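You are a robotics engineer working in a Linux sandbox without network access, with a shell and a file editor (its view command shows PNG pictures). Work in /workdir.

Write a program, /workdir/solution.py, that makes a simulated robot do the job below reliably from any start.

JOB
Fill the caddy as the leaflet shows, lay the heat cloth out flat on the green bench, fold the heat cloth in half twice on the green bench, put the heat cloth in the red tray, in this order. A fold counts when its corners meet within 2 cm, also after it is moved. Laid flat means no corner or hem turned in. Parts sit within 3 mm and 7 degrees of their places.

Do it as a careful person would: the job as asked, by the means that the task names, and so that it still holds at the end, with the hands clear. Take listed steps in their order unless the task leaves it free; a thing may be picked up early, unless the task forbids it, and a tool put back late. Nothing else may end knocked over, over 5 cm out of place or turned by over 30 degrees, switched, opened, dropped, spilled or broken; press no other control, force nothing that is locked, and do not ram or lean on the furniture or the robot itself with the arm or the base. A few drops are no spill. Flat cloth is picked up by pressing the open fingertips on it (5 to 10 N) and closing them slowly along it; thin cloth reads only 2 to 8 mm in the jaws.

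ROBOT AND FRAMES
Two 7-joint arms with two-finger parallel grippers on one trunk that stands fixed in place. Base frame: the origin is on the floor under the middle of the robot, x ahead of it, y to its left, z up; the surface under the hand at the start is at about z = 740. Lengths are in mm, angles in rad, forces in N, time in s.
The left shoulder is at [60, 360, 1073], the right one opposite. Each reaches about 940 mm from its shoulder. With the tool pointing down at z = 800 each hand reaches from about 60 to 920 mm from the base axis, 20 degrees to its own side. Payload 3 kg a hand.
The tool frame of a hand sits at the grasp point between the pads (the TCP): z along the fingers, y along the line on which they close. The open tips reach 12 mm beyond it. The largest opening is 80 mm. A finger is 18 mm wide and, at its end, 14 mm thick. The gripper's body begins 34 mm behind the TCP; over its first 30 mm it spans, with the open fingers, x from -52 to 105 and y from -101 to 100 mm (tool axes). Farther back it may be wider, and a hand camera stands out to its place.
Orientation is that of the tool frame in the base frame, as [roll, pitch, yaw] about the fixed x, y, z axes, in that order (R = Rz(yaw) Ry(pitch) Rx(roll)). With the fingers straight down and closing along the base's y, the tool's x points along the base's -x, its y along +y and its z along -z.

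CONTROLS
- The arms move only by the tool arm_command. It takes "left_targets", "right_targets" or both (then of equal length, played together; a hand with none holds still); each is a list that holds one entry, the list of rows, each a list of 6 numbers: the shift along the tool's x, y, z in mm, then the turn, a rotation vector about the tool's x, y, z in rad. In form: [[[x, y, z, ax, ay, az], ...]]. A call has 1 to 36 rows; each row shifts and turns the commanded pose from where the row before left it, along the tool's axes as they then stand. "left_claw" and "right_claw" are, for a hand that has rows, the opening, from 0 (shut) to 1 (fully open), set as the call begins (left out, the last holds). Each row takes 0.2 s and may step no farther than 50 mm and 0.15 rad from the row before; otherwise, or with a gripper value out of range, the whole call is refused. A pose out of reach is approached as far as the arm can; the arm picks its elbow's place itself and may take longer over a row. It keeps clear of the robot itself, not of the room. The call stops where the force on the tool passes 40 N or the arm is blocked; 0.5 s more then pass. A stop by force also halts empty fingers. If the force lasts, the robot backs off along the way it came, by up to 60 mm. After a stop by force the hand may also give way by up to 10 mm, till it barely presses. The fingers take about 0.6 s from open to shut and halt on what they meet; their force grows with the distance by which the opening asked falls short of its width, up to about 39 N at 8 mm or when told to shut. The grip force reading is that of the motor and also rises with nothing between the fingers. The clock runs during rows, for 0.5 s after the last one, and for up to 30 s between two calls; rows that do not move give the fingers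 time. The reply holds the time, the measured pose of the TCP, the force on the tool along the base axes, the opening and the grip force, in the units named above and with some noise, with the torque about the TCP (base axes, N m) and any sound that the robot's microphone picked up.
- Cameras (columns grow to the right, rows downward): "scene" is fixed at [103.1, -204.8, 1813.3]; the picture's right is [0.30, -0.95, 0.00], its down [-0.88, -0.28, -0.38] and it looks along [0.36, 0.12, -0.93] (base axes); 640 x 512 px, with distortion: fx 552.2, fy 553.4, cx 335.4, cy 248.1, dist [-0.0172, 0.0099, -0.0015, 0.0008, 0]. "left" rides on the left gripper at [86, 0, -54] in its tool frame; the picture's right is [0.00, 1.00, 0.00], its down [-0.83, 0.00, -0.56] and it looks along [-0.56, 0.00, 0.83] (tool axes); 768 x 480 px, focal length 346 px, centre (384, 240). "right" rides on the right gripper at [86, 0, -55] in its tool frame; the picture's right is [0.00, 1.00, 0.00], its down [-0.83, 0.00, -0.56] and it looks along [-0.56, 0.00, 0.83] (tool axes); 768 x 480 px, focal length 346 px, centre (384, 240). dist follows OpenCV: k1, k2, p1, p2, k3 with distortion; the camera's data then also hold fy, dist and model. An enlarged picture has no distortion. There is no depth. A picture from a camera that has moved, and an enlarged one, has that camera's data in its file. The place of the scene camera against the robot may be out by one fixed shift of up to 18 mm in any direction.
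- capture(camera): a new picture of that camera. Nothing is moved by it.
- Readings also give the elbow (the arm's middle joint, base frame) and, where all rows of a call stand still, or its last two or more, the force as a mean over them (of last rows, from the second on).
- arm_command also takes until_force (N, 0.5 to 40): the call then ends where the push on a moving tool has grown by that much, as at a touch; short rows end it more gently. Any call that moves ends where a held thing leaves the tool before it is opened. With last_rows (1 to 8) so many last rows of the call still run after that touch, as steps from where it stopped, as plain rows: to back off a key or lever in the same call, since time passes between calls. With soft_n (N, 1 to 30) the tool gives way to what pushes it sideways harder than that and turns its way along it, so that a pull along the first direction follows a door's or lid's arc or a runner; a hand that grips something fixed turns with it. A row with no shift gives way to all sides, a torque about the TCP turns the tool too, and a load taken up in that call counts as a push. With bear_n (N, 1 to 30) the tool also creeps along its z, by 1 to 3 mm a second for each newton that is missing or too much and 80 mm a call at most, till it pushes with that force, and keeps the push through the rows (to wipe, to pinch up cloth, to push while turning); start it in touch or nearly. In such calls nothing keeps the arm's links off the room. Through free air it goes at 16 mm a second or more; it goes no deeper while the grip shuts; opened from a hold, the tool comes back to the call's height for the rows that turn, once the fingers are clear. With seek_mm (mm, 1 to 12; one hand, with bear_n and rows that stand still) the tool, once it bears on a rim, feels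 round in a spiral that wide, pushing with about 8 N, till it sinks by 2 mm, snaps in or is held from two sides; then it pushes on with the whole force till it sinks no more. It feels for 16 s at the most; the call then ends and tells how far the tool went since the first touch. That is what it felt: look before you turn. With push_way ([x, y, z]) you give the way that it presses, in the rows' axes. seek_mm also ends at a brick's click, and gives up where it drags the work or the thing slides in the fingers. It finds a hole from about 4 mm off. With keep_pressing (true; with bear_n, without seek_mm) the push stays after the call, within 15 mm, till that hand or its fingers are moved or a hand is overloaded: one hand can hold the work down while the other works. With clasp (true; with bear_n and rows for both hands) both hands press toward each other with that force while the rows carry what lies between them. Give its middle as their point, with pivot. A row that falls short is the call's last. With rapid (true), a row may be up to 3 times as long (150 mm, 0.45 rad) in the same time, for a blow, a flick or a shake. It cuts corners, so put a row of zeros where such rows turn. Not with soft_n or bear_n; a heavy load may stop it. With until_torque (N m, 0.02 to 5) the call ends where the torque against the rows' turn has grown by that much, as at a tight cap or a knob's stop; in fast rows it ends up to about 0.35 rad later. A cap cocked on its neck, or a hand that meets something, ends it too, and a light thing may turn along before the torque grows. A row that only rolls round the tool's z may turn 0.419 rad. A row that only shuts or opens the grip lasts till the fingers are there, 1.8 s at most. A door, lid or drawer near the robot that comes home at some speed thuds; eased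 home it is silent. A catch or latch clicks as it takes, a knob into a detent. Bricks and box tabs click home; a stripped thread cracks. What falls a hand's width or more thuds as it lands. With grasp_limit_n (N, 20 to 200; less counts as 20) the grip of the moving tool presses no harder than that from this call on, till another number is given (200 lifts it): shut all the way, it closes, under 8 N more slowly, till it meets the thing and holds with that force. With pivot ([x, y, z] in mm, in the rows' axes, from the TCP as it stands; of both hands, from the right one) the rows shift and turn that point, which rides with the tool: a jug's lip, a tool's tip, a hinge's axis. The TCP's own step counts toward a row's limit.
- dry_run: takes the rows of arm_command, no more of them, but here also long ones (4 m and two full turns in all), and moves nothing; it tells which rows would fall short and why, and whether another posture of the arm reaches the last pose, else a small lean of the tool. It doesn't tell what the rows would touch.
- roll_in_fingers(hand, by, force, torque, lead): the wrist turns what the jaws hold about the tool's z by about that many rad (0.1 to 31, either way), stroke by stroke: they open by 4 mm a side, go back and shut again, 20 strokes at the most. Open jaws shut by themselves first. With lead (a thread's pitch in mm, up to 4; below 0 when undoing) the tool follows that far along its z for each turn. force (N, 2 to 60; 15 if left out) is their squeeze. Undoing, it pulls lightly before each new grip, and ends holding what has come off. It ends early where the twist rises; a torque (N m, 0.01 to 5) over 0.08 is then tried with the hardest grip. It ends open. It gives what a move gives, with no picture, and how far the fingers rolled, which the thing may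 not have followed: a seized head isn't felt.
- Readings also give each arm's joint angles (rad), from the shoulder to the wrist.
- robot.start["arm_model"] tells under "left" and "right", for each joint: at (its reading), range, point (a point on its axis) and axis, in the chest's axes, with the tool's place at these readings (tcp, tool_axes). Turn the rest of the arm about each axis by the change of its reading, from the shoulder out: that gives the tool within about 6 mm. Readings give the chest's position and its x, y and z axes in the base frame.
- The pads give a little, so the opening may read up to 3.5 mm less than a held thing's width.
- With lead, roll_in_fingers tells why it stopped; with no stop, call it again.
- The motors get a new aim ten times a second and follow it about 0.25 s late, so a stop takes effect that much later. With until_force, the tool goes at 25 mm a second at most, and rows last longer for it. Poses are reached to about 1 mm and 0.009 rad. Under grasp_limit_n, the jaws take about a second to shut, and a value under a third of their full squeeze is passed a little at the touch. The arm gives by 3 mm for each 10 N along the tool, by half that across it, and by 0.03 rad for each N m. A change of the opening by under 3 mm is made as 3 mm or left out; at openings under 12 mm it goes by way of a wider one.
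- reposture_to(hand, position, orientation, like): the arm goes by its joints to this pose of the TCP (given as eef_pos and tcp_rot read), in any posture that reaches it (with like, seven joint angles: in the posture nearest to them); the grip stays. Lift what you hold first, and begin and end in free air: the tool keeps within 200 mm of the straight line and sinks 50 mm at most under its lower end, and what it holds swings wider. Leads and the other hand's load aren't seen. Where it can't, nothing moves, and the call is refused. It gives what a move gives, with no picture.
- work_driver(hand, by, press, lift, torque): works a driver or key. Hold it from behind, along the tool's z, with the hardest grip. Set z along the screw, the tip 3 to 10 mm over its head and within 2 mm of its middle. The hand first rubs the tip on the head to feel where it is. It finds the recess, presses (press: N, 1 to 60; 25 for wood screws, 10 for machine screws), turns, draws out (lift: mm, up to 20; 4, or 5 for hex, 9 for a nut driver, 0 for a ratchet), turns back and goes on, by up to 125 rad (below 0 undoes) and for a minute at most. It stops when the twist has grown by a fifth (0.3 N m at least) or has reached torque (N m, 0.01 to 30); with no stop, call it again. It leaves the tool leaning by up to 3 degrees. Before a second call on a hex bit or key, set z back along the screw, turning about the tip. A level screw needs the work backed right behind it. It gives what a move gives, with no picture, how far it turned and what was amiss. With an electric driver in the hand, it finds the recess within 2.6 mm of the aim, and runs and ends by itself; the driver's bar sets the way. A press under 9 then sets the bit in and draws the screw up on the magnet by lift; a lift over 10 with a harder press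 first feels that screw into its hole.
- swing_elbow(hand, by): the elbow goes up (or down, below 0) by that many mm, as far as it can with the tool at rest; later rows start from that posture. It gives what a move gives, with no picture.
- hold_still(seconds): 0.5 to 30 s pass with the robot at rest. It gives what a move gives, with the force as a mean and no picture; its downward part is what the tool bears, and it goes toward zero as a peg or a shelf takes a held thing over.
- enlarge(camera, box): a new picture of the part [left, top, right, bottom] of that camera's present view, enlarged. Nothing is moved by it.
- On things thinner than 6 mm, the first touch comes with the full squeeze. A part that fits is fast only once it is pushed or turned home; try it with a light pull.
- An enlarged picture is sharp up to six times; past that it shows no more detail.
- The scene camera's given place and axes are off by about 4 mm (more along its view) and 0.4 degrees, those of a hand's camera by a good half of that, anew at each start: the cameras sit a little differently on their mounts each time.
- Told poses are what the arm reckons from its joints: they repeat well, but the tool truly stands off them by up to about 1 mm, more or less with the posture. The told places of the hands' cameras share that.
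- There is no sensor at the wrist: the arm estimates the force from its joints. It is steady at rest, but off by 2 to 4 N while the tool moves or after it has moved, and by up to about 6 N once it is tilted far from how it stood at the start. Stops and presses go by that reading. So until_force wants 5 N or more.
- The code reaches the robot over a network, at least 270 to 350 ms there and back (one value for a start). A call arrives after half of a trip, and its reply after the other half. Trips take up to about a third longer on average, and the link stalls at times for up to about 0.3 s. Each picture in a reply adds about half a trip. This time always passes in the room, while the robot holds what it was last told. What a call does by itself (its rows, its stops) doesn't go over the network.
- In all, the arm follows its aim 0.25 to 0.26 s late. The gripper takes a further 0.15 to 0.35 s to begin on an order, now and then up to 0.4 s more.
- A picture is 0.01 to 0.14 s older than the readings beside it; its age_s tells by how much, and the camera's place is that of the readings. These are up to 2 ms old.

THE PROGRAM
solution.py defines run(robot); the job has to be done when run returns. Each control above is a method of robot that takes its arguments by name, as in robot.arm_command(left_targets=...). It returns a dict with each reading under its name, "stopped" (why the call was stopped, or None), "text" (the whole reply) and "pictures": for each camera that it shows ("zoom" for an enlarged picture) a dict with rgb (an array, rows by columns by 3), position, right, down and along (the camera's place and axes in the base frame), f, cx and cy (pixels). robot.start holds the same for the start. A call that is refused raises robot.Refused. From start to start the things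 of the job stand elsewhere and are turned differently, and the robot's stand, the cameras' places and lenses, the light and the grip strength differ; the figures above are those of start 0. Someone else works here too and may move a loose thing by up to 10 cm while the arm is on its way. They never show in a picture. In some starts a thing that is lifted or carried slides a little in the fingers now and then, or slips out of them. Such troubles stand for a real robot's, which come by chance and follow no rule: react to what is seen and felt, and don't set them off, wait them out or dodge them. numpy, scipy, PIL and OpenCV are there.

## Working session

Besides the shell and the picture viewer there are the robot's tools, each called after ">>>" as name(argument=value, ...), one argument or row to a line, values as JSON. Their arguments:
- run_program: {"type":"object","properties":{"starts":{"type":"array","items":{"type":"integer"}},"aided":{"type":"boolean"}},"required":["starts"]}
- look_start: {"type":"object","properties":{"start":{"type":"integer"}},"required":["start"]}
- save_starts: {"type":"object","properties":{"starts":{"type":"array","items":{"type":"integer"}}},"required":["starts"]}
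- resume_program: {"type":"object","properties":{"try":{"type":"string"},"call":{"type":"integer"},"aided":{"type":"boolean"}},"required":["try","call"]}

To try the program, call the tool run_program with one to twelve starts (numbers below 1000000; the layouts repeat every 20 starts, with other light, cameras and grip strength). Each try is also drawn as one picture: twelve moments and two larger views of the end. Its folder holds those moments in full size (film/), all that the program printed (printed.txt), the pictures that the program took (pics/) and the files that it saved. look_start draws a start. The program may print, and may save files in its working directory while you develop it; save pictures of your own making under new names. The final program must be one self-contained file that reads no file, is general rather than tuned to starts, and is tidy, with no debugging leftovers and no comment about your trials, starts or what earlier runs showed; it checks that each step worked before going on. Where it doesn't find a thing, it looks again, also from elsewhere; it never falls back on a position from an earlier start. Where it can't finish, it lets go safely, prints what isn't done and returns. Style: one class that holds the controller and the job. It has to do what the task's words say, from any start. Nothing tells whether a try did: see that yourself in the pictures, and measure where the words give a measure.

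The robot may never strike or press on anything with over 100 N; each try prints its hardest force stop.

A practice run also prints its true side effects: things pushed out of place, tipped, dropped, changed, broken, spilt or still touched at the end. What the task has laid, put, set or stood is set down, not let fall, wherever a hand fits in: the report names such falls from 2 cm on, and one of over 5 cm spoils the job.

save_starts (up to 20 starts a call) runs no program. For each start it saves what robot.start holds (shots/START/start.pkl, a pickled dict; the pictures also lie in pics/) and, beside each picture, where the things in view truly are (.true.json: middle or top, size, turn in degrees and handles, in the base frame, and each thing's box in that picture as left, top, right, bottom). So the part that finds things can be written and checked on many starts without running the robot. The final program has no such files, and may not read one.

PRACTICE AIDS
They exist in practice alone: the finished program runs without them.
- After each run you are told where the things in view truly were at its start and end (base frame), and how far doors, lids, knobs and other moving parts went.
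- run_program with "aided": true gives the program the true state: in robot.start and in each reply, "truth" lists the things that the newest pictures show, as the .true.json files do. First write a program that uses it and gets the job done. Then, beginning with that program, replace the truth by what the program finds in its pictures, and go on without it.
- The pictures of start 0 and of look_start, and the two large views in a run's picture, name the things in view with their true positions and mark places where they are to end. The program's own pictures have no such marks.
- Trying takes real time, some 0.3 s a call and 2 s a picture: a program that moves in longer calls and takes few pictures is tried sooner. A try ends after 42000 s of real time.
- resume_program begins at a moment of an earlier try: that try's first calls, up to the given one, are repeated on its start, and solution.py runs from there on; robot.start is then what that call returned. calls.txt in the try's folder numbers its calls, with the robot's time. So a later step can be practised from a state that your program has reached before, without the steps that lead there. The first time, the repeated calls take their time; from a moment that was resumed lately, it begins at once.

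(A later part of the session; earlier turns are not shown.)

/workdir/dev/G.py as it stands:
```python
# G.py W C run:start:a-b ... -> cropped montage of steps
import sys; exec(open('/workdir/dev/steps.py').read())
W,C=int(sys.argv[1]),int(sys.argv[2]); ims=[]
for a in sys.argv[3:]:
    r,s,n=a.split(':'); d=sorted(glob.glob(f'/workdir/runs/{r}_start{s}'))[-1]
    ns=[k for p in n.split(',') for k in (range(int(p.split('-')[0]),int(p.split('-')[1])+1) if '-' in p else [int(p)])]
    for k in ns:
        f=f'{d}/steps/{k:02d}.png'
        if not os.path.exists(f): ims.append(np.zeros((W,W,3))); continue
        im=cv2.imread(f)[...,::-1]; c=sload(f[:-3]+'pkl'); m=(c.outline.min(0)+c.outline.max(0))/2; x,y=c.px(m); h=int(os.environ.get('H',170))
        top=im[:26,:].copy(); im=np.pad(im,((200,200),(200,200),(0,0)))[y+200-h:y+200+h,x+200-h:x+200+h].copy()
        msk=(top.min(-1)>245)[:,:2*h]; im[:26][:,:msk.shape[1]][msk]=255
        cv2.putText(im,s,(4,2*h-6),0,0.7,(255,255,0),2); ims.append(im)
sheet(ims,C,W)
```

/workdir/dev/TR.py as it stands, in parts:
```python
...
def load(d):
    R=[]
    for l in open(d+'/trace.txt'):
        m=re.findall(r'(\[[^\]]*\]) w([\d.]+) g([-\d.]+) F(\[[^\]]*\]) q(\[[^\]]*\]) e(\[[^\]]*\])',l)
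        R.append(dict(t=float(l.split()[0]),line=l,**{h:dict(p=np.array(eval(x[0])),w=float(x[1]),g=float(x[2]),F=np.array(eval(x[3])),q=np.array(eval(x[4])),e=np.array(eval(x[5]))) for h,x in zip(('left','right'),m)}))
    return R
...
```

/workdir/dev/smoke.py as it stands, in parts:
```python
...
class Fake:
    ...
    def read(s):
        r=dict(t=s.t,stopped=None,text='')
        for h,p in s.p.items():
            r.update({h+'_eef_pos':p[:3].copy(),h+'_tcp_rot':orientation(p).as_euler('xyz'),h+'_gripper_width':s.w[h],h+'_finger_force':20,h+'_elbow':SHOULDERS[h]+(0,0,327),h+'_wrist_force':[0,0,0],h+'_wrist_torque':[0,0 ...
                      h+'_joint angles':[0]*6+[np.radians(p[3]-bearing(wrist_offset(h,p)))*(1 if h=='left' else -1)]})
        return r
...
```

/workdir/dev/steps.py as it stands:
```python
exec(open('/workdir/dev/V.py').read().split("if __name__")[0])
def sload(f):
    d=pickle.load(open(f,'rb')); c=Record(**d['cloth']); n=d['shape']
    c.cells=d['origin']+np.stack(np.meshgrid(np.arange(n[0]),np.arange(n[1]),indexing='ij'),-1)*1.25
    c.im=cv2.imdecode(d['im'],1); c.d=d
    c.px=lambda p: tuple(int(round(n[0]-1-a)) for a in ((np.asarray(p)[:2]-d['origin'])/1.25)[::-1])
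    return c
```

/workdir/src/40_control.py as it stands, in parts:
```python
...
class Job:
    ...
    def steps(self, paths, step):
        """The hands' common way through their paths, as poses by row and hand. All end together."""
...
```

```bash
cd /workdir && cat src/30_cloth_vision.py
```

```text
# ---------------------------------------------------------------- seeing the cloth

CLOTH = 330.0
CLOTH_TOP = BENCH + 1.5
INSET = 25.0  # how far from a corner the fingers take a hem


def height_map(views, cells):
    """The height of the surface over each cell, from where the grain of the views agrees best.

    Where glare leaves no grain, it is taken to be low.
    """
    def smooth(image, width):
        return cv2.GaussianBlur(image, (0, 0), width)

    grains = []
    for view in views:
        grey = np.log(view.rgb.mean(-1) + 10)
        grain = smooth(grey, 0.8) - smooth(grey, 3.0)
        grains.append(np.dstack([grain / np.sqrt(smooth(grain ** 2, 3.0) + 1e-5), view.free]))
    levels = np.r_[np.arange(-3, 15, 1.0), np.arange(15, 70, 2.0)]
    agreement = []
    for level in levels:
        seen = [sample(view, grain, at(cells, BENCH + level)) for view, grain in zip(views, grains)]
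        pairs = [(one[..., 1] * other[..., 1], one[..., 0] * other[..., 0]) for one, other in combinations(seen, 2)]
        agreement.append(smooth(sum(free * match for free, match in pairs), 3.0)
                         / np.maximum(smooth(sum(free for free, _ in pairs), 3.0), 0.5))
    glare = np.max([sample(view, view.rgb[..., 1], at(cells, CLOTH_TOP)) for view in views], 0) > 245
    return np.float32(np.where(glare & (np.max(agreement, 0) < 0.35), 3, levels[np.argmax(agreement, 0)]))


def mounting_shift(views, cells):
    """How far a camera is out sideways, from two views that it took at one place, half a turn apart."""
    points, step = at(cells, CLOTH_TOP), cells[1, 0, 0] - cells[0, 0, 0]
    first, second = (cv2.GaussianBlur(blend([view], 'bench', points)[0], (0, 0), 2) for view in views)
    free = grown(blend(views, 'bench', points)[1] > 1.99, -12)
    with suppress(cv2.error):
        warp = cv2.findTransformECC(first, second, np.eye(2, 3, dtype=np.float32), cv2.MOTION_TRANSLATION,
                                    (3, 50, 1e-5), np.uint8(free), 5)[1]
        return np.clip(warp[::-1, 2] * step @ views[0].axes[:2, :2] / 2, -9, 9)
    return np.zeros(2)


def outline_of(mask, cells, spacing=2.0):
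    """The border of a mask as evenly spaced points, counterclockwise."""
    border = max(cv2.findContours(np.uint8(mask), cv2.RETR_EXTERNAL, cv2.CHAIN_APPROX_NONE)[0], key=len)[:, 0]
    points = cells[border[:, 1], border[:, 0]]
    points = sum(np.roll(points, shift, 0) * weight for shift, weight in ((-1, 0.25), (0, 0.5), (1, 0.25)))
    if cv2.contourArea(np.float32(points), oriented=True) < 0:
        points = points[::-1]
    lengths = np.r_[0, np.cumsum(norm(np.diff(points, axis=0)))]
    return np.column_stack([np.interp(np.arange(0, lengths[-1], spacing), lengths, axis) for axis in points.T])


def find_cloth(views, cells, allowed):
    """The cloth as the views show it: its mask, heights, outline and share of its full area. Or None."""
    step = cells[1, 0, 0] - cells[0, 0, 0]
    colour, _ = blend(views, 'cloth', at(cells, CLOTH_TOP))
    mask = largest(opened(binary_fill_holes((colour > 0.6) & allowed), 2 / step))
    if mask.sum() * step ** 2 < 0.05 * CLOTH ** 2:
        return None
    heights = cv2.medianBlur(height_map(views, cells), 5)
    return Record(cells=cells, mask=mask, heights=heights, outline=outline_of(mask, cells),
                  centre=cells[mask].mean(0), share=mask.sum() * step ** 2 / CLOTH ** 2)


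def value_at(cloth, values, points):
    """The values of a map of the cloth's cells at points."""
    indices = (points - cloth.cells[0, 0]) / (cloth.cells[1, 0, 0] - cloth.cells[0, 0, 0])
    return map_coordinates(np.float32(values), np.moveaxis(indices, -1, 0), order=1)


def height_near(cloth, place, radius, percentile=70):
    near = cloth.mask & (norm(cloth.cells - place) < radius)
    return float(np.percentile(cloth.heights[near], percentile)) if near.any() else 0.0


def meeting(first, second):
    """Where two lines meet, each given by a point and a direction."""
    normal = across(second[1])
    slope = first[1] @ normal
    return first[0] + first[1] * ((second[0] - first[0]) @ normal) / (slope if abs(slope) > 1e-6 else 1e-6)


def find_tips(outline, reach, widest):
    """The inner angle at each point of an outline, over so many points to either side, and a mask of its tips."""
    back, ahead = (np.roll(outline, shift, 0) - outline for shift in (reach, -reach))
    angles = (bearing(back.T) - bearing(ahead.T)) % 360
    return angles, (angles == minimum_filter1d(angles, 2 * reach - 1, mode='wrap')) & (angles < widest)


def find_holds(cloth, deep=0):
    """The places of the outline at which the cloth may be taken: its tips, and where it runs straight.

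    Each has the directions of its hems, ahead and back, and a worth that is highest for a true corner.
    A hold that is one or two steps deep has both fingers on the cloth, and so takes only the top layer.
    """
    outline = cloth.outline
    angles, tips = find_tips(outline, 11, 125)
    straight = (np.abs(angles - 180) < 25) & (np.arange(len(outline)) % 7 == 0)
    holds = []
    for index in np.flatnonzero(tips | straight):
        place = outline[index]
        if tips[index]:
            arms = [outline[(index + way * np.arange(4, 17)) % len(outline)] for way in (1, -1)]
            lines = [(arm.mean(0), unit(arm[-5:].mean(0) - arm[:5].mean(0))) for arm in arms]
            hems, blunt = [way for _, way in lines], norm(meeting(*lines) - place)
            bend = max(np.ptp((arm - point) @ across(way)) for arm, (point, way) in zip(arms, lines))
            worth = (np.interp(angles[index], (45, 75, 103, 125), (0.4, 1, 1, 0.4))
                     * np.interp(bend, (2, 8), (1, 0.6)) * np.interp(blunt, (3, 9), (1, 0.6)))
            place = meeting(*lines) if blunt < 4 else place
        else:
            hems = unit(outline[(index + 11) % len(outline)] - outline[index - 11]) * [[1], [-1]]
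            worth = np.interp(abs(angles[index] - 180), (8, 25), (0.6, 0.45))
        holds.append(Record(place=place, hems=hems, worth=worth, angle=angles[index], along=2.0 * index,
                            deep=deep * (angles[index] > 65), vain=False))
    return holds


def fit_quadrangle(outline):
    """The corners, counterclockwise, of the four-sided shape that an outline follows."""
    corners = cv2.boxPoints(cv2.minAreaRect(np.float32(outline))).astype(float)
    if cv2.contourArea(np.float32(corners), oriented=True) < 0:
        corners = corners[::-1]
    for reach in (25, 8, 4):
        lines = []
        for start, end in zip(corners, np.roll(corners, -1, 0)):
            way, length = unit(end - start), norm(end - start)
            along, inside = (outline - start) @ way, (outline - start) @ across(way)
            near = (along > 20) & (along < length - 20) & (np.abs(inside) < reach)
            slope, offset = np.polyfit(along[near], inside[near], 1) if near.sum() > 20 else (0, 0)
            lines.append((start + across(way) * offset, unit(way + across(way) * slope)))
        corners = np.array([meeting(lines[index - 1], lines[index]) for index in range(4)])
    return corners


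def find_corners(cloth):
    """The corners of a cloth that lies four-sided: where each should be, its true tip, and the way out."""
    corners = fit_quadrangle(cloth.outline)
    sides = unit(np.roll(corners, -1, 0) - corners)
    ways = unit(np.roll(sides, 1, 0) - sides)
    return corners, cloth.outline[(cloth.outline @ ways.T).argmax(0)], ways


def find_middles(cloth):
    """The middle of each side of a cloth that lies four-sided, halfway between its tips, and the ways in."""
    tips = find_corners(cloth)[1]
    ways = unit(np.roll(tips, -1, 0) - tips)
    middles = (np.roll(tips, -1, 0) + tips) / 2
    for middle, way in zip(middles, ways):
        along, inside = (cloth.outline - middle) @ way, (cloth.outline - middle) @ across(way)
        middle += across(way) * np.median(inside[np.argsort(np.abs(along) + np.abs(inside) / 4)[:9]])
    return middles, across(ways)


def side_toward(cloth, direction):
    """The middle of the side of the cloth that faces a direction, and the way in from there."""
    middles, ways = find_middles(cloth)
    index = (ways @ heading(direction)).argmin()
    return middles[index], ways[index]


def flaw_at(cloth, place, way, lack):
    """What is amiss at a place on the outline: how much cloth is lacking there, and how far it stands up.

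    It is a tent if it also stands up well inside the hem's proper line, and a curl otherwise.
    """
    edge, behind = (height_near(cloth, place - way * depth, 6, 50) for depth in (6, max(25 - lack, 10)))
    thickness = height_near(cloth, place - way * 8, 20)
    height, tent = min(max(edge, behind), 2 * thickness + 3), behind > 8 and thickness > 6.5
    high = cloth.mask & (norm(cloth.cells - place) < 36) & (cloth.heights > 0.75 * height)
    if tent and high.any():
        place = place + across(way) * ((cloth.cells[high].mean(0) - place) @ across(way))
    return Record(place=place, way=way, lack=lack, height=height, tent=tent, thickness=thickness)


def find_flaws(cloth):
    """Where the cloth falls short of a full square or stands up, worst first, each with the way to its hem's middle.

    Of two opposite hems that may be the cause of a lack, the one that is turned in is the thicker.
    """
    tree, (corners, tips, ways) = KDTree(cloth.outline), find_corners(cloth)
    ends = np.where(norm(tips - corners)[:, None] > 9, corners, tips)
    sides = np.roll(ends, -1, 0) - ends
    lacks = np.maximum(CLOTH - 2 - norm(sides), 0)
    shares = np.linspace(0.1, 0.9, 17)[:, None]
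    flaws = []
    for index, (corner, end, side) in enumerate(zip(corners, ends, sides)):
        outward = -across(unit(side))
        hem = end + side * shares + outward * np.interp(shares, (0, 1), lacks[[index - 1, index - 3]])
        for points, way, (most, highest) in ((corner[None], ways[index], (9, 8.5)), (hem, outward, (10, 14))):
            depths, nearest = tree.query(points)
            depths *= value_at(cloth, cloth.mask, points) < 0.5
            found = [flaw_at(cloth, place, unit(point - place + 10 * way) if depth else way, depth)
                     for point, place, depth in zip(points, cloth.outline[nearest], depths)]
            sizes = np.array([max(flaw.lack / most, flaw.height / highest) for flaw in found])
            weights = np.cumsum(sizes ** 3 * (sizes > 1))
            if weights[-1]:
                flaws.append(found[np.searchsorted(weights, weights[-1] / 2)])
    for flaw in flaws:
        hem = unit(sides[np.abs(sides @ flaw.way).argmin()])
        flaw.hem = hem * np.sign((cloth.centre - flaw.place) @ hem)
    flaws = [flaw for flaw in flaws if flaw.thickness > 4.5 or not any(
        flaw.way @ other.way < -0.95 and other.thickness >= flaw.thickness + 2 for other in flaws)]
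    return sorted(flaws, key=lambda flaw: -max(flaw.lack, flaw.height) * min(flaw.thickness + 1, 8))


def side_lengths(corners):
    return norm(np.roll(corners, -1, 0) - corners)


def is_flat(cloth):
    """Whether the cloth is a full square, with straight hems and sharp corners."""
    corners, tips, _ = find_corners(cloth)
    hems = np.linspace(corners, np.roll(corners, -1, 0), 40)
    lacks = KDTree(cloth.outline).query(hems)[0] * (value_at(cloth, cloth.mask, hems) < 0.5)
    return side_lengths(corners).min() > CLOTH - 9 and side_lengths(tips).min() > CLOTH - 13 and lacks.max() < 8


def is_oblong(cloth, length):
    """Whether the cloth is a rectangle of half its width and a length."""
    corners, tips, _ = find_corners(cloth)
    excess = np.sort(side_lengths(corners)) - np.repeat((CLOTH / 2, length), 2)
    return -8 < excess.min() and excess.max() < 16 and norm(tips - corners).max() < 40


def loose_corners(cloth, crease):
    """The corners of a folded cloth that lie opposite the direction of the crease: their tips, ways out and heights."""
    return [Record(place=tip, way=way, height=min(height_near(cloth, tip - way * 14, 14, 85), 20))
            for _, tip, way in zip(*find_corners(cloth)) if way @ heading(crease) < -0.4]


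def raggedness(view, corner, floor):
    """About how far the layers of a loose corner are apart, over a floor at a height.

    It shows in how blunt and how notched the corner is, and in the span of the tips that stick out of it.
    """
    cells = grid(corner.place - 100, corner.place + 100, 0.5)
    mask = largest(opened(blend([view], 'cloth', at(cells, BENCH + 4))[0] > 0.5, 1))
    if mask.mean() < 0.02:
        return np.inf
    outline = outline_of(mask, cells, 1.0)
    outline = outline - outline[(outline @ corner.way).argmax()]
    near = np.float32(outline[norm(outline) < 55])
    notch = -gap(cv2.convexHull(near)[:, 0], near).min()
    frames = (turned(near, turn - bearing(corner.way)) for turn in range(20, 71))
    blunt = min(points.max(0).sum() - points.sum(1).max() for points in frames)
    tips = outline[find_tips(outline, 4, 140)[1] & (norm(outline) < 45)]
    return max(blunt + 2 * notch, np.hypot(norm(tips[:, None] - tips).max(initial=0), corner.height - floor - 2))
```

View /workdir/v/m.png

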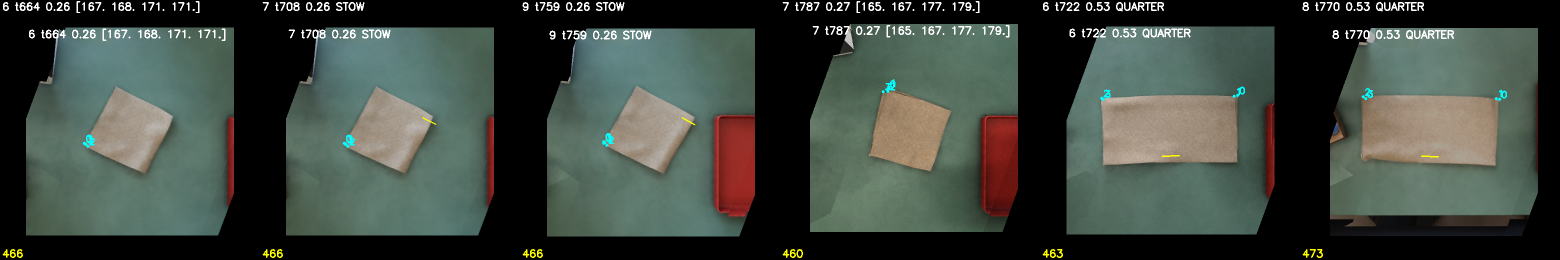

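```bash
cd /workdir && awk '$1>615 && $1<645' runs/163_start466/trace.txt | sed 's/\[[^|]*| //' | cut -c1-260; echo; awk '$1>705 && $1<722' runs/163_start466/trace.txt | sed 's/\[[^|]*| //' | cut -c1-200; grep -h "fin held" runs/15[2-9]_start*/log.txt runs/16*_start*/log.txt | cut -c1-24 | tr '\n' ' '
```

```text
615.9 arm_c {'right_targets': 7} [215.1, 8.3, 1015.9] w5.0 g3.5 F[0, 0, -1] q[0.1, -0.9, 1.0, 2.8, 1.2, 1.0, -1.3] e[-171, -325, 1301] []
621.3 arm_c {'right_targets': 23} [215.0, 7.2, 782.5] w5.0 g3.5 F[0, 0, 0] q[-0.6, -0.8, 2.0, 2.7, 2.1, 0.7, -1.9] e[-110, -164, 1271] []
624.4 arm_c {'right_targets': 36} [376.4, 8.3, 766.9] w4.7 g2.3 F[0, -1, 0] q[-1.1, -1.0, 2.0, 2.4, 1.9, 1.0, -2.0] e[-14, -73, 1210] ['stopped in row 12 (right hand): the held thing left the tool; the commanded pose is now the measured one']
631.5 arm_c {'right_targets': 36} [615.0, -146.6, 778.7] w4.3 g2.0 F[-1, 0, 1] q[-1.6, -1.2, 2.0, 2.1, 1.9, 0.9, -1.4] e[152, -56, 1151] ['stopped in row 32 (right hand): the held thing left the tool; the commanded pose is now the measured one']
633.8 arm_c {'right_targets': 7} [592.3, -204.3, 777.8] w4.3 g1.4 F[1, 0, -1] q[-1.6, -1.2, 2.0, 2.2, 2.0, 0.8, -1.2] e[141, -55, 1156] []
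637.2 arm_c {'right_targets': 13} [599.2, -209.3, 759.6] w4.3 g1.9 F[-1, -1, 2] q[-2.0, -1.2, 2.0, 1.8, 1.3, 1.5, -0.0] e[255, -109, 1149] []
639.4 arm_c {'right_targets': 2, 'right_claw': 18.0} [599.2, -209.2, 758.7] w17.6 g0.0 F[0, 0, 0] q[-2.0, -1.2, 2.0, 1.8, 1.3, 1.5, -0.0] e[255, -109, 1149] []
641.0 arm_c {'right_targets': 3} [599.2, -208.8, 773.5] w17.6 g0.0 F[1, -1, -1] q[-2.0, -1.2, 2.0, 1.8, 1.2, 1.5, -0.0] e[251, -109, 1157] []
643.0 arm_c {'right_targets': 6} [598.3, -209.5, 900.4] w17.6 g0.1 F[-1, 0, -2] q[-1.9, -1.0, 1.8, 1.8, 1.1, 1.6, 0.0] e[224, -117, 1216] []

707.7 arm_c {'right_targets': 23, 'right_claw': 36.0} [587.1, -230.3, 879.3] w35.6 g0.1 F[-2, -1, -1] q[0.7, 0.3, -0.5, 2.2, 0.2, 0.6, -2.6] e[211, -275, 1350] []
709.6 arm_c {'right_targets': 5} [586.8, -228.5, 781.0] w35.6 g0.1 F[-1, -1, 1] q[0.6, 0.6, -0.4, 2.2, 0.5, 0.5, -2.7] e[263, -243, 1301] []
712.0 arm_c {'right_targets': 8} [587.0, -229.2, 757.7] w35.6 g0.1 F[0, -2, 4] q[0.6, 0.6, -0.3, 2.2, 0.5, 0.4, -2.8] e[275, -240, 1287] []
713.5 arm_c {'right_targets': 3, 'right_claw': 24.0} [589.2, -225.3, 757.1] w23.8 g0.1 F[-2, -3, 6] q[0.6, 0.6, -0.3, 2.2, 0.5, 0.4, -2.7] e[276, -237, 1285] []
714.9 arm_c {'right_targets': 3, 'right_claw': 13.0} [592.0, -220.1, 757.0] w12.2 g0.0 F[-2, -2, 8] q[0.6, 0.6, -0.3, 2.2, 0.5, 0.4, -2.7] e[277, -235, 1283] []
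716.2 arm_c {'right_targets': 2} [592.0, -218.8, 757.2] w12.2 g0.1 F[-2, -3, 10] q[0.6, 0.6, -0.3, 2.2, 0.5, 0.4, -2.7] e[277, -235, 1283] []
717.8 arm_c {'right_targets': 2, 'right_claw': 0.0} [592.3, -217.3, 757.4] w0.0 g27.2 F[-1, 0, 7] q[0.6, 0.6, -0.3, 2.2, 0.5, 0.4, -2.7] e[276, -234, 1283] []
721.4 arm_c {'right_targets': 2, 'right_claw': 18.0} [592.4, -217.4, 758.5] w18.0 g0.0 F[-1, -1, 1] q[0.6, 0.6, -0.3, 2.2, 0.5, 0.4, -2.7] e[276, -235, 1284] []
[847] fin held 3.2 ([[0, [884] fin held 3.4 ([[0, [2049] fin held 4.0 ([[0 [1035] fin held 5.1 ([[0 [1235] fin held 3.9 ([[0 [2075] fin held 4.0 ([[0 [1800] fin held 3.7 ([[0 [901] fin held 0.0 ([[0, [949] fin held 3.7 ([[0, [990] fin held 3.9 ([[0, [956] fin held 3.6 ([[0, [774] fin held 3.9 ([[0, [1872] fin held 4.2 ([[0 [781] fin held 3.3 ([[0, [798] fin held 0.0 ([[0, [855] fin held 6.7 ([[0, [827] fin held 3.5 ([[0, [1462] fin held 4.3 ([[0 [821] fin held 3.9 ([[0, [898] fin held 4.1 ([[0, [1286] fin held 3.6 ([[0 [1213] fin held 4.0 ([[0 [580] fin held 0.0 ([[0, [762] fin held 4.2 ([[0, [674] fin held 5.3 ([[0, [867] fin held 4.2 ([[0, [826] fin held 4.1 ([[0, [718] fin held 0.0 ([[0, [778] fin held 0.0 ([[0, [939] fin held 5.3 ([[0, [887] fin held 5.0 ([[0, [1750] fin held 3.9 ([[0 [754] fin held 4.2 ([[0, [893] fin held 3.6 ([[0, 
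```

```bash
cd /workdir && for s in 463:1188:1375 467:1606:1715; do IFS=: read a b c <<<$s; echo == $a; awk -F'[][]' -v b=$b -v c=$c '$2>=b && $2<=c' runs/163_start$a/log.txt | cut -c1-200 | head -16; done; echo; grep -h -A4 "quarter to" runs/16[23]_start*/log.txt | grep -E "pinch|soft" | sed "s/\[('right', //" | awk '{printf "%s ", $0; if ($2=="soft") print ""}' | cut -c1-200; grep -E "FOLDED 330" runs/163_start460/log.txt | cut -c1-200; grep -E "move \(\[" runs/163_start46[36]/log.txt | grep -v "left the tool" | cut -c1-420 | head -8; H=200 python dev/G.py 200 8 163:460:8,9,10,11,12,13,14,15,16,17,18,19,20,21,22,23 163:473:12,13,14,15,16,17,18,19,20,21,22,23,24,25
```

```text
== 463
[1188] ragged 83 [ 408. -236.] -134 14.31 10.0
[1200] STEP 14 [[406.0, 103.0, 742.0], [411.0, 95.0, 741.0], [415.0, -241.0, 741.0], [409.0, -233.0, 747.0]] {'right': (([547., -71., 755.,   0.,  22.,   0.]), 42)}
[1200] quarter to [ 555.33 -134.5   200.  ] [547.48 -70.68 754.53   0.47  22.     0.  ] [ 755.31 -435.   1016.05    0.    -23.      0.  ] {0, 1}
[1213] pinch [('right', (758.5), 2.0, 39.9)]
[1236] pinch [('right', (756.9), 2.4, 30.5)]
[1265] pinch [('right', (758.8), 2.2, 25.8)]
[1285] square [520. -70.   0.] [ 440. -420.    0.]
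[1302] cloth (([502.92, -75.67]), (0.5089962121212122))
[1314] STEP 15 [[427.0, 94.0, 742.0], [425.0, 90.0, 741.0], [430.0, -245.0, 741.0], [427.0, -235.0, 749.0]] {'left': (([454.,  67., 752., -96.,   0.,   0.]), 42), 'right': (([ 456., -217.,  752.,   96
[1314] kinds {'left': 'corner', 'right': 'corner'}
[1327] pinch [('left', (755.7), 3.2, 37.6), ('right', (756.1), 2.4, 36.5)]
[1334] taut 287.8 [(3.2, ([ 0.9, -2. , -0.8])), (2.4, ([-0.1,  1. , -0.3]))]
[1334] lay -1 124 410 0 287.8 False
[1346] laid [3.2, 2.4]
[1371] ATTEMPT 2
== 467
[1606] ragged 100 [633. -89.] -31 7.15 8.0
[1615] reset_posture 
[1618] STEP 21 [[631.0, -82.0, 741.0], [632.0, -90.0, 741.0], [314.0, -167.0, 752.0], [308.0, -166.0, 748.0]] None
[1618] square [ 520. -160.   10.] [ 437. -525.    0.]
[1632] cloth (([453.19, -51.96]), (0.5233585858585859))
[1645] STEP 22 [[631.0, -82.0, 741.0], [632.0, -90.0, 741.0], [314.0, -167.0, 752.0], [308.0, -166.0, 748.0]] {'right': (([ 331., -134.,  752.,   12.,    0.,    0.]), 42), 'left': (([ 605.,  -64.,  75
[1645] kinds {'right': 'corner', 'left': 'corner'}
[1658] pinch [('right', (757.4), 2.4, 39.9), ('left', (755.5), 2.4, 43.8)]
[1667] taut 280.24 [(2.4, ([ 1.6, -2.5, -1.8])), (2.2, ([-2.5,  2.6,  1.1]))]
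[1667] lay 1 124 430 0 280.24 False
[1680] laid [2.4, 2.2]
[1711] ATTEMPT 2

[451] pinch (757.7), 3.4, 40.7)] [464] soft 5.3 6.6 
[580] pinch (756.8), 4.2, 22.7)] [588] soft 5.7 3.4 
[646] pinch (758.3), 3.4, 40.8)] [653] soft 5.3 7.0 
[445] pinch (757.3), 4.3, 25.6)] [453] soft 5.8 6.2 
[345] pinch (758.6), 3.4, 44.0)] [353] soft 5.2 8.5 
[690] pinch (756.9), 3.9, 27.3)] [699] soft 5.6 3.8 
[500] pinch (757.0), 4.0, 21.7)] [509] soft 5.5 3.1 
[515] pinch (758.3), 3.8, 31.0)] [524] soft 5.7 5.3 
[709] pinch (757.7), 3.4, 32.6)] [718] soft 5.3 4.9 
[741] pinch (759.2), 3.4, 29.3)] [754] soft 5.2 6.7 
[736] pinch (756.8), 3.2, 40.0)] [744] soft 5.2 6.9 
[1213] pinch (758.5), 2.0, 39.9)] [1236] pinch (756.9), 2.4, 30.5)] [1265] pinch (758.8), 2.2, 25.8)] [695] pinch (757.0), 4.0, 22.8)] [703] soft 5.6 4.0 
[597] pinch (758.8), 3.2, 37.3)] [605] soft 5.0 6.4 
[1362] pinch (756.9), 3.6, 34.6)] [1371] soft 5.4 5.3 
[961] pinch (758.8), 3.2, 43.8)] [970] soft 5.7 5.3 
[1937] pinch (756.7), 3.2, 43.3)] [1950] soft 4.9 9.8 
[785] pinch (757.0), 6.4, 2.8)] [793] pinch (757.0), 4.2, 22.2)] [806] soft 6.1 5.4 
[725] pinch (757.8), 3.8, 33.2)] [733] soft 3.8 32.5 
[741] soft 5.3 5.6 
[1629] pinch (759.9), 3.3, 35.0)] [1638] soft 5.6 5.0 
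[783] pinch (757.9), 3.8, 25.3)] [791] soft 5.8 3.9 
[601] pinch (756.9), 4.2, 22.2)] [610] soft 6.0 3.5 
[772] pinch (757.1), 3.6, 30.4)] [780] soft 5.3 6.3 
[677] FOLDED 330.0 True [170. 170. 338. 339.] [8.0, 11.0] ('', [4, 10])
[1294] FOLDED 330.0 False [170. 171. 336. 352.] [9.0, 8.0] ('', [12, 33])
[1777] FOLDED 330.0 False [166. 168. 336. 349.] [14.0, 7.0] ('', [15, 18])
runs/163_start463/log.txt:[1811] move (['left hand out of reach, approached as far as the arm can: row 7 (row 7: the arm would meet the other arm; short by 3.0 mm and 0.0 rad)'], [('left', ([398.,  62., 759., -12.,  -1.,   0.]), ([389.,  88., 753., -12.,   0.,   0.]))])
runs/163_start463/log.txt:[1814] move (['left hand out of reach, approached as far as the arm can: row 6 (row 6: the arm would meet the other arm; short by 14.0 mm and 0.0 rad)'], [('left', ([398.,  61., 868., -12.,  -1.,   0.]), ([398.,  61., 900., -12.,  -1.,   0.])), ('right', ([612.,  14., 880., 168.,   0.,  -0.]), ([612.,  15., 900., 168.,   0.,  -0.]))])
runs/163_start463/log.txt:[1855] move (['left hand out of reach, approached as far as the arm can: row 8 (row 8: the arm would meet the other arm; short by 3.0 mm and 0.0 rad)'], [('left', ([395.,  69., 759., -10.,  -0.,  -0.]), ([390.,  93., 753., -10.,   0.,   0.]))])
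runs/163_start463/log.txt:[1859] move (['left hand out of reach, approached as far as the arm can: row 6 (row 6: the arm would meet the other arm; short by 18.0 mm and 0.0 rad)'], [('left', ([395.,  68., 864., -10.,  -0.,  -1.]), ([395.,  68., 900., -10.,  -0.,  -1.])), ('right', ([613.,  29., 880., 170.,   0.,   0.]), ([613.,  29., 900., 170.,   0.,  -0.]))])
runs/163_start466/log.txt:[934] move (['left hand out of reach, approached as far as the arm can: row 12 (row 12: the arm would meet the other arm; short by 5.0 mm and 0.017 rad)'], [('right', ([ 694., -116.,  961.,   18.,   -0.,    2.]), ([ 694., -115.,  880.,   18.,    0.,    2.])), ('left', ([444., -50., 960.,  12.,   0.,  -2.]), ([445., -56., 880.,  13.,   0.,  -2.]))])
runs/163_start466/log.txt:[936] move (['left hand out of reach, approached as far as the arm can: row 1 (row 1: the arm would meet the other arm; short by 30.0 mm and 0.0 rad)'], [('left', ([444., -51., 970.,  12.,   0.,  -2.]), ([ 400.,  330., 1080.,  -40.,    0.,    0.]))])
runs/163_start466/log.txt:[937] move (['left hand out of reach, approached as far as the arm can: row 1 (row 1: the arm would meet the other arm; short by 38.0 mm and 0.0 rad)'], [('left', ([444., -51., 970.,  12.,   0.,  -2.]), ([ 444.,  -51., 1120.,   12.,    0.,   -2.]))])
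runs/163_start466/log.txt:[954] move (['left hand out of reach, approached as far as the arm can: row 12 (row 12: the arm would meet the other arm; short by 8.0 mm and 0.017 rad)'], [('right', ([ 682., -118.,  961.,   19.,    0.,    2.]), ([ 681., -119.,  880.,   20.,    0.,    2.])), ('left', ([444., -50., 964.,  12.,   0.,  -2.]), ([445., -56., 880.,  13.,   0.,  -2.]))])
```

View /workdir/v/m.png

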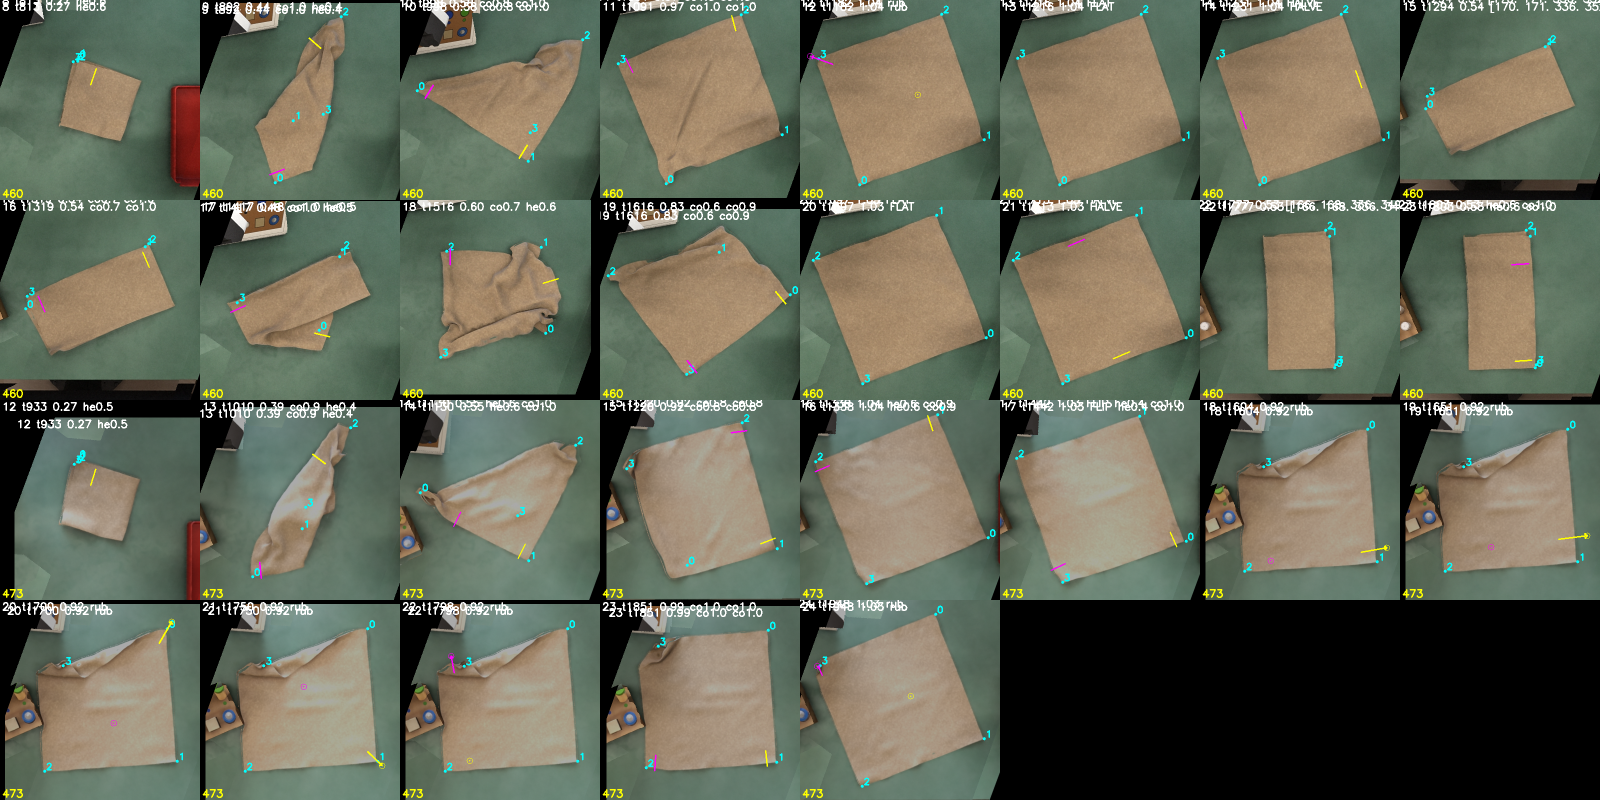

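```bash
cd /workdir && awk -F'[][]' '$2>=1300 && $2<=1660' runs/163_start473/log.txt | grep -E "flaws|STEP|lay|taut|kinds" | cut -c1-260; echo; awk -F'[][]' '$2>=1700' runs/163_start466/log.txt | grep -E "flaws|STEP|lay " | cut -c1-240; echo; awk -F'[][]' '$2>=1371 && $2<1700' runs/163_start463/log.txt | grep -E "flaws|lay " | cut -c1-240; H=200 python dev/G.py 200 8 163:466:25,26,27 163:463:16,17,18,19,24 163:472:1,2,3,4,5,6,7,8,10,11,12,14,15,16 163:467:1,2,3,4,5,6; grep -n "'right_claw': 36\|right_claw.: 0.45" runs/163_start466/calls.txt | head -3; head -3 runs/163_start466/calls.txt; cat dev/CALL.sh dev/run_resume.py
```

```text
[1306] flaws False [(([577.,  53.]), 2, 11, 9, '', 0), (([275., -75.]), 10, 7, 10, '', 0)]
[1325] flaws False [(([579.,  56.]), 0, 13, 11, '', 1), (([274., -76.]), 11, 8, 10, '', 0)]
[1338] STEP 16 [[391.0, -381.0, 741.0], [699.0, -255.0, 741.0], [582.0, 50.0, 752.0], [276.0, -77.0, 741.0]] {'right': (([ 678., -236.,  753.,  109.,    0.,    2.]), 39), 'left': (([566.,  35., 754.,  23.,   8.,  -2.]), 39)}
[1338] kinds {'right': 'corner', 'left': 'hem'}
[1362] taut 287.45 [(1.9, ([-0.2, -1.5, -1.2])), (2.6, ([ 0.5,  2.1, -0.6]))]
[1362] lay 1 124 430 -20 287.45 False
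[1428] flaws False [(([280., -60.]), 10, 8, 10, '', 0)]
[1442] STEP 17 [[385.0, -370.0, 741.0], [698.0, -254.0, 741.0], [592.0, 54.0, 741.0], [282.0, -61.0, 741.0]] {'left': (([ 321.,  -50.,  753., -155.,    0.,    2.]), 39), 'right': (([ 389., -338.,  753.,  114.,    0.,   -2.]), 39)}
[1442] kinds {'left': 'hem', 'right': 'corner'}
[1461] taut 288.71 [(1.9, ([-0.9, -1.6, -1.3])), (1.9, ([ 0. ,  2.5, -1.4]))]
[1461] lay 1 124 380 0 288.71 True
[1513] flaws False [(([304., -20.]), 72, 4, 5, '', 0), (([570.,  40.]), 54, 21, 23, 'T', 0), (([471.,  95.]), 3, 33, 23, 'T', 0), (([ 387., -269.]), 16, 13, 11, 'T', 0), (([515., 111.]), 12, 15, 21, 'T', 0), (([ 654., -247.]), 9, 14, 11, 'T', 0)]
[1533] flaws False [(([566.,  41.]), 58, 21, 21, 'T', 0), (([461.,  92.]), 3, 33, 15, 'T', 0), (([515., 111.]), 13, 21, 21, 'T', 0), (([ 386., -269.]), 13, 13, 12, 'T', 0), (([ 656., -244.]), 9, 7, 11, '', 0)]
[1552] flaws False [(([566.,  41.]), 56, 21, 23, 'T', 1), (([305., -21.]), 71, 4, 5, '', 1), (([515., 112.]), 12, 21, 22, 'T', 0), (([434.,  80.]), 8, 17, 19, 'T', 0), (([ 654., -249.]), 9, 13, 10, 'T', 0), (([ 386., -269.]), 13, 12, 10, 'T', 0)]
[1571] flaws False [(([566.,  40.]), 58, 19, 21, 'T', 1), (([303.,  -9.]), 71, 5, 5, '', 1), (([463.,  93.]), 2, 33, 15, 'T', 0), (([515., 111.]), 13, 21, 21, 'T', 1), (([ 623., -251.]), 0, 15, 15, '', 0)]
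[1591] flaws False [(([566.,  41.]), 59, 21, 23, 'T', 1), (([465.,  95.]), 0, 33, 33, 'T', 1), (([515., 111.]), 13, 17, 19, 'T', 1), (([ 356., -271.]), 10, 13, 13, '', 0), (([ 653., -250.]), 10, 13, 10, 'T', 0), (([ 324., -271.]), 3, 9, 11, '', 0)]
[1604] STEP 18 [[656.0, -248.0, 743.0], [325.0, -271.0, 749.0], [301.0, 60.0, 741.0], [562.0, 12.0, 772.0]] {'right': (([ 348., -231.,  757.,  101.,    0.,    0.]), 0), 'left': (([327.,  -5., 752., -79.,   0.,   0.]), 0)}
[1638] flaws False [(([566.,  41.]), 58, 21, 23, 'T', 1), (([305., -30.]), 70, 5, 5, '', 1), (([461.,  92.]), 4, 33, 15, 'T', 1), (([515., 112.]), 14, 17, 17, 'T', 1), (([ 387., -269.]), 14, 13, 12, 'T', 0), (([ 654., -247.]), 9, 13, 11, 'T', 0)]
[1651] STEP 19 [[656.0, -248.0, 743.0], [325.0, -272.0, 748.0], [301.0, 59.0, 741.0], [562.0, 12.0, 772.0]] {'right': (([ 382., -226.,  757.,   97.,    0.,    0.]), 0), 'left': (([361., -56., 752., -83.,   0.,   0.]), 0)}

[1734] flaws False [(([644.,  46.]), 132, 13, 12, 'T', 0), (([477., -69.]), 131, 12, 12, 'T', 0), (([490.,  75.]), 108, 7, 6, '', 0), (([ 696., -113.]), 125, 5, 5, '', 0), (([ 697., -143.]), 92, 5, 6, '', 0), (([470.,  74.]), 86, 3, 6, '', 
[1747] STEP 23 [[705.0, -238.0, 749.0], [672.0, 16.0, 743.0], [381.0, 65.0, 745.0], [610.0, 13.0, 741.0]] {'right': (([ 690., -218.,  753.,   90.,    0.,    2.]), 39), 'left': (([609.,  57., 754., -42.,  -8.,  -2.]), 39)}
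[1772] lay 1 124 430 0 299.17 False
[1838] flaws False [(([662.,  26.]), 63, 9, 9, 'T', 0), (([685., -38.]), 54, 13, 12, 'T', 0), (([661.,  32.]), 35, 9, 9, 'T', 0)]
[1851] STEP 24 [[700.0, -283.0, 743.0], [372.0, -239.0, 746.0], [413.0, 91.0, 741.0], [612.0, -13.0, 743.0]] {'left': (([418.,  60., 755., -97.,  16.,   2.]), 39), 'right': (([ 385., -218.,  753.,   83.,    0.,   -2.]), 39)}
[1895] flaws False [(([657.,  28.]), 67, 9, 8, '', 0), (([680., -31.]), 49, 11, 11, 'T', 0), (([655.,  35.]), 38, 9, 9, 'T', 0), (([ 364., -242.]), 0, 14, 14, '', 0), (([407.,  84.]), 9, 7, 8, '', 0)]
[1908] STEP 25 [[691.0, -286.0, 743.0], [374.0, -236.0, 760.0], [409.0, 85.0, 745.0], [608.0, -14.0, 742.0]] {'left': (([416.,  54., 755., -95.,  16.,   2.]), 39), 'right': (([ 381., -222.,  753.,   81.,    0.,   -2.]), 39)}
[1929] lay -1 124 430 0 286.58 False
[1989] flaws False [(([671.,  16.]), 19, 7, 8, '', 0)]
[2002] STEP 26 [[697.0, -297.0, 744.0], [365.0, -300.0, 747.0], [348.0, 22.0, 744.0], [663.0, 3.0, 741.0]] {'left': (([359.,  -4., 753., -83.,   0.,   2.]), 39), 'right': (([ 378., -278.,  753.,   83.,    0.,   -2.]), 39)}

[1393] flaws False [(([394., -78.]), 116, 21, 19, 'T', 0), (([508., 106.]), 112, 6, 8, '', 0), (([618., -66.]), 94, 13, 15, 'T', 0), (([508., 106.]), 76, 6, 8, '', 0), (([ 536., -174.]), 74, 13, 13, 'T', 0), (([ 518., -195.]), 51, 23, 23, '
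[1435] lay 1 124 430 0 279.2 False
[1483] flaws False [(([660., -74.]), 129, 10, 25, 'T', 0), (([658.,  29.]), 88, 10, 23, 'T', 0), (([660.,  65.]), 68, 17, 17, 'T', 0), (([502.,  95.]), 67, 10, 11, 'T', 0), (([559., 138.]), 32, 15, 17, 'T', 0), (([ 631., -243.]), 23, 21, 21
[1529] lay -1 124 410 0 276.91 False
[1589] flaws False [(([651.,  77.]), 32, 24, 21, 'T', 0), (([358.,  58.]), 14, 10, 11, 'T', 0), (([363.,  94.]), 8, 9, 9, 'T', 0)]
[1639] flaws False [(([669., 103.]), 20, 10, 10, 'T', 0), (([378.,  95.]), 17, 10, 11, 'T', 0), (([374.,  68.]), 15, 14, 13, 'T', 0)]
[1682] flaws False [(([388., 102.]), 20, 11, 12, 'T', 0), (([682., 110.]), 18, 15, 13, 'T', 1), (([382.,  81.]), 14, 13, 13, 'T', 0)]
1 1.2 s hold_still
2 1.5 s capture
3 2.1 s capture
#!/bin/bash
# call number right after the first fold-2 pinch
for d in /workdir/runs/$1_start*; do python - $d <<'P'
import sys,re
L=open(sys.argv[1]+'/log.txt').read()
if 'quarter to' in L:
    seg=re.split(r'\] (?:soft|stack)',L[L.index('quarter to'):])[0]; t=float(re.findall(r'\[(\d+)\] pinch',seg)[-1])
    C=[l.split() for l in open(sys.argv[1]+'/calls.txt')]
    print(sys.argv[1].split('/')[-1],min((c for c in C if c[-1]=='arm_command'),key=lambda c:abs(float(c[1])-t-0.15))[0],end='; ')
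P
done
def run(robot): guarded(restore(robot, '035'), lambda job: job.tidy_cloth())
```

View /workdir/v/m.png

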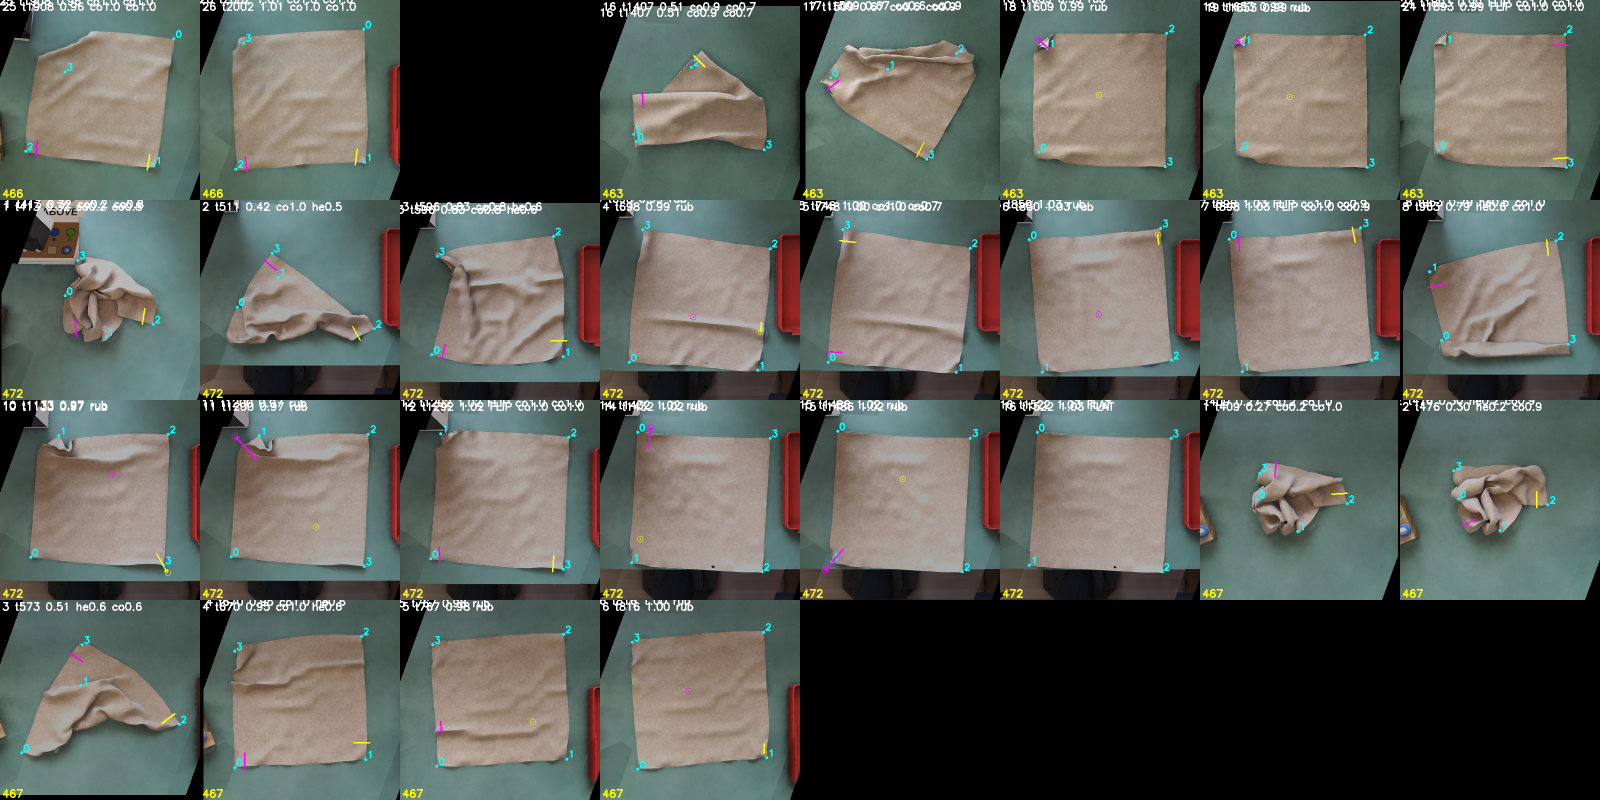

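```bash
cd /workdir && cat dev/steps.py | head -30; grep -n "def blend" -A22 src/10_vision.py; grep -n "'cloth'" -B3 -A3 src/10_vision.py | head -50; python - <<'E'
exec(open('/workdir/dev/steps.py').read())
import pickle,cv2,numpy as np
out=[]
for n in (16,17):
    d=pickle.load(open(f'/workdir/runs/163_start473/steps/{n}.pkl','rb')); im=cv2.imdecode(d['im'],1)[...,::-1].copy(); m=d['cloth']['mask'][::-1,::-1]; h=d['cloth']['heights'][::-1,::-1]
    cv2.drawContours(im,cv2.findContours(np.uint8(m),0,1)[0],-1,(0,0,255),1)
    out+= [im[250:,50:250], cv2.applyColorMap(np.uint8(np.clip(h*12,0,255)),2)[250:,50:250]]
v=pickle.load(open(f"/workdir/runs/163_start473/views/{d['view']:03d}.pkl",'rb')); r=cv2.imdecode(v['png'],1)[...,::-1]
a=cv2.resize(np.hstack(out),None,fx=1.5,fy=1.5); r=cv2.resize(r,(398,a.shape[0]))
cv2.imwrite('/workdir/v/m.png',np.hstack([a,r])); print(d['known']['bench'])
E
```

```text
exec(open('/workdir/dev/V.py').read().split("if __name__")[0])
def sload(f):
    d=pickle.load(open(f,'rb')); c=Record(**d['cloth']); n=d['shape']
    c.cells=d['origin']+np.stack(np.meshgrid(np.arange(n[0]),np.arange(n[1]),indexing='ij'),-1)*1.25
    c.im=cv2.imdecode(d['im'],1); c.d=d
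    c.px=lambda p: tuple(int(round(n[0]-1-a)) for a in ((np.asarray(p)[:2]-d['origin'])/1.25)[::-1])
    return c
208:def blend(views, name, points):
209-    """The mean match with a colour at the points over the views, and how many views see them."""
210-    seen = [sample(v, v.free, points) for v in views]
211-    total = sum(sample(v, coloured(v, name), points) * s for v, s in zip(views, seen))
212-    return total / np.maximum(sum(seen), 0.5), sum(seen)
213-
214-
215-def grown(mask, radius):
216-    """A mask grown by a radius in cells, or shrunk where that is negative."""
217-    if radius < 0:
218-        return ~grown(~mask, -radius)
219-    return cv2.distanceTransform(np.uint8(~mask), cv2.DIST_L2, cv2.DIST_MASK_PRECISE) <= radius
220-
221-
222-def opened(mask, radius):
223-    return grown(grown(mask, -radius), radius)
224-
225-
226-def largest(mask):
227-    """The largest connected part of a mask."""
228-    count, labels, stats, _ = cv2.connectedComponentsWithStats(np.uint8(mask))
229-    return labels == 1 + stats[1:, cv2.CC_STAT_AREA].argmax() if count > 1 else mask
230-
48-    'glue': ((-9, -0.05), (0.38, 9), (-9, 9)),
49-    'wood': ((0.35, 0.75), (-0.42, -0.07), (-0.4, 9)),
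50-    'paper': ((0.12, 0.38), (0.0, 0.28), (-0.45, 9)),
51:    'cloth': ((0.16, 0.62), (-0.35, 0.33), (-9, 9)),
52-    'bench': ((-0.22, 0.1), (-0.15, 0.27), (-9, 9)),
53-}
54:PALE = ('block', 'candle', 'cloth', 'paper')  # these turn white in strong light
55-
56-
57-# ---------------------------------------------------------------- geometry
--
196-    if name not in view.maps:
197-        low, high = np.array(COLOURS[name]).T
198-        relative = view.tints - view.cast
199:        if name == 'cloth':  # blue light from the sky takes away some of its red
200-            relative[..., 0] += 0.55 * np.maximum(relative[..., 1], 0)
201-        inside = np.minimum(relative - low, high - relative) / (0.06, 0.06, 0.2) + 0.5
202-        red, green, blue = np.moveaxis(view.rgb, -1, 0)
--
407-    scores = np.array([part_scores(views, name, places, angle, foot) for angle in angles])
408-    if name in ('block', 'candle') and apart > part.radius:  # folds of the cloth can look like these
409-        around = at(places[:, None] + ring(part.radius + 14, 12)[0], foot + part.band[1])
410:        scores *= 1 - 0.7 * blend(views, 'cloth', around)[0].mean(-1)
411-    found = []
412-    for _ in range(count):
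413-        turn, index = np.unravel_index(scores.argmax(), scores.shape)
--
500-def heap(views, cells, bench):
501-    """The cells that the cloth covers: its colour, over more room than any part takes."""
502-    step = cells[1, 0, 0] - cells[0, 0, 0]
503:    mask = (blend(views, 'cloth', at(cells, BENCH + 10))[0] > 0.5) & (gap(bench, cells) < 0)
504-    return grown(opened(mask, 24 / step), 12 / step)
[[ 220. -665.]
 [ 925. -665.]
 [ 925.  555.]
 [ 220.  555.]]
```

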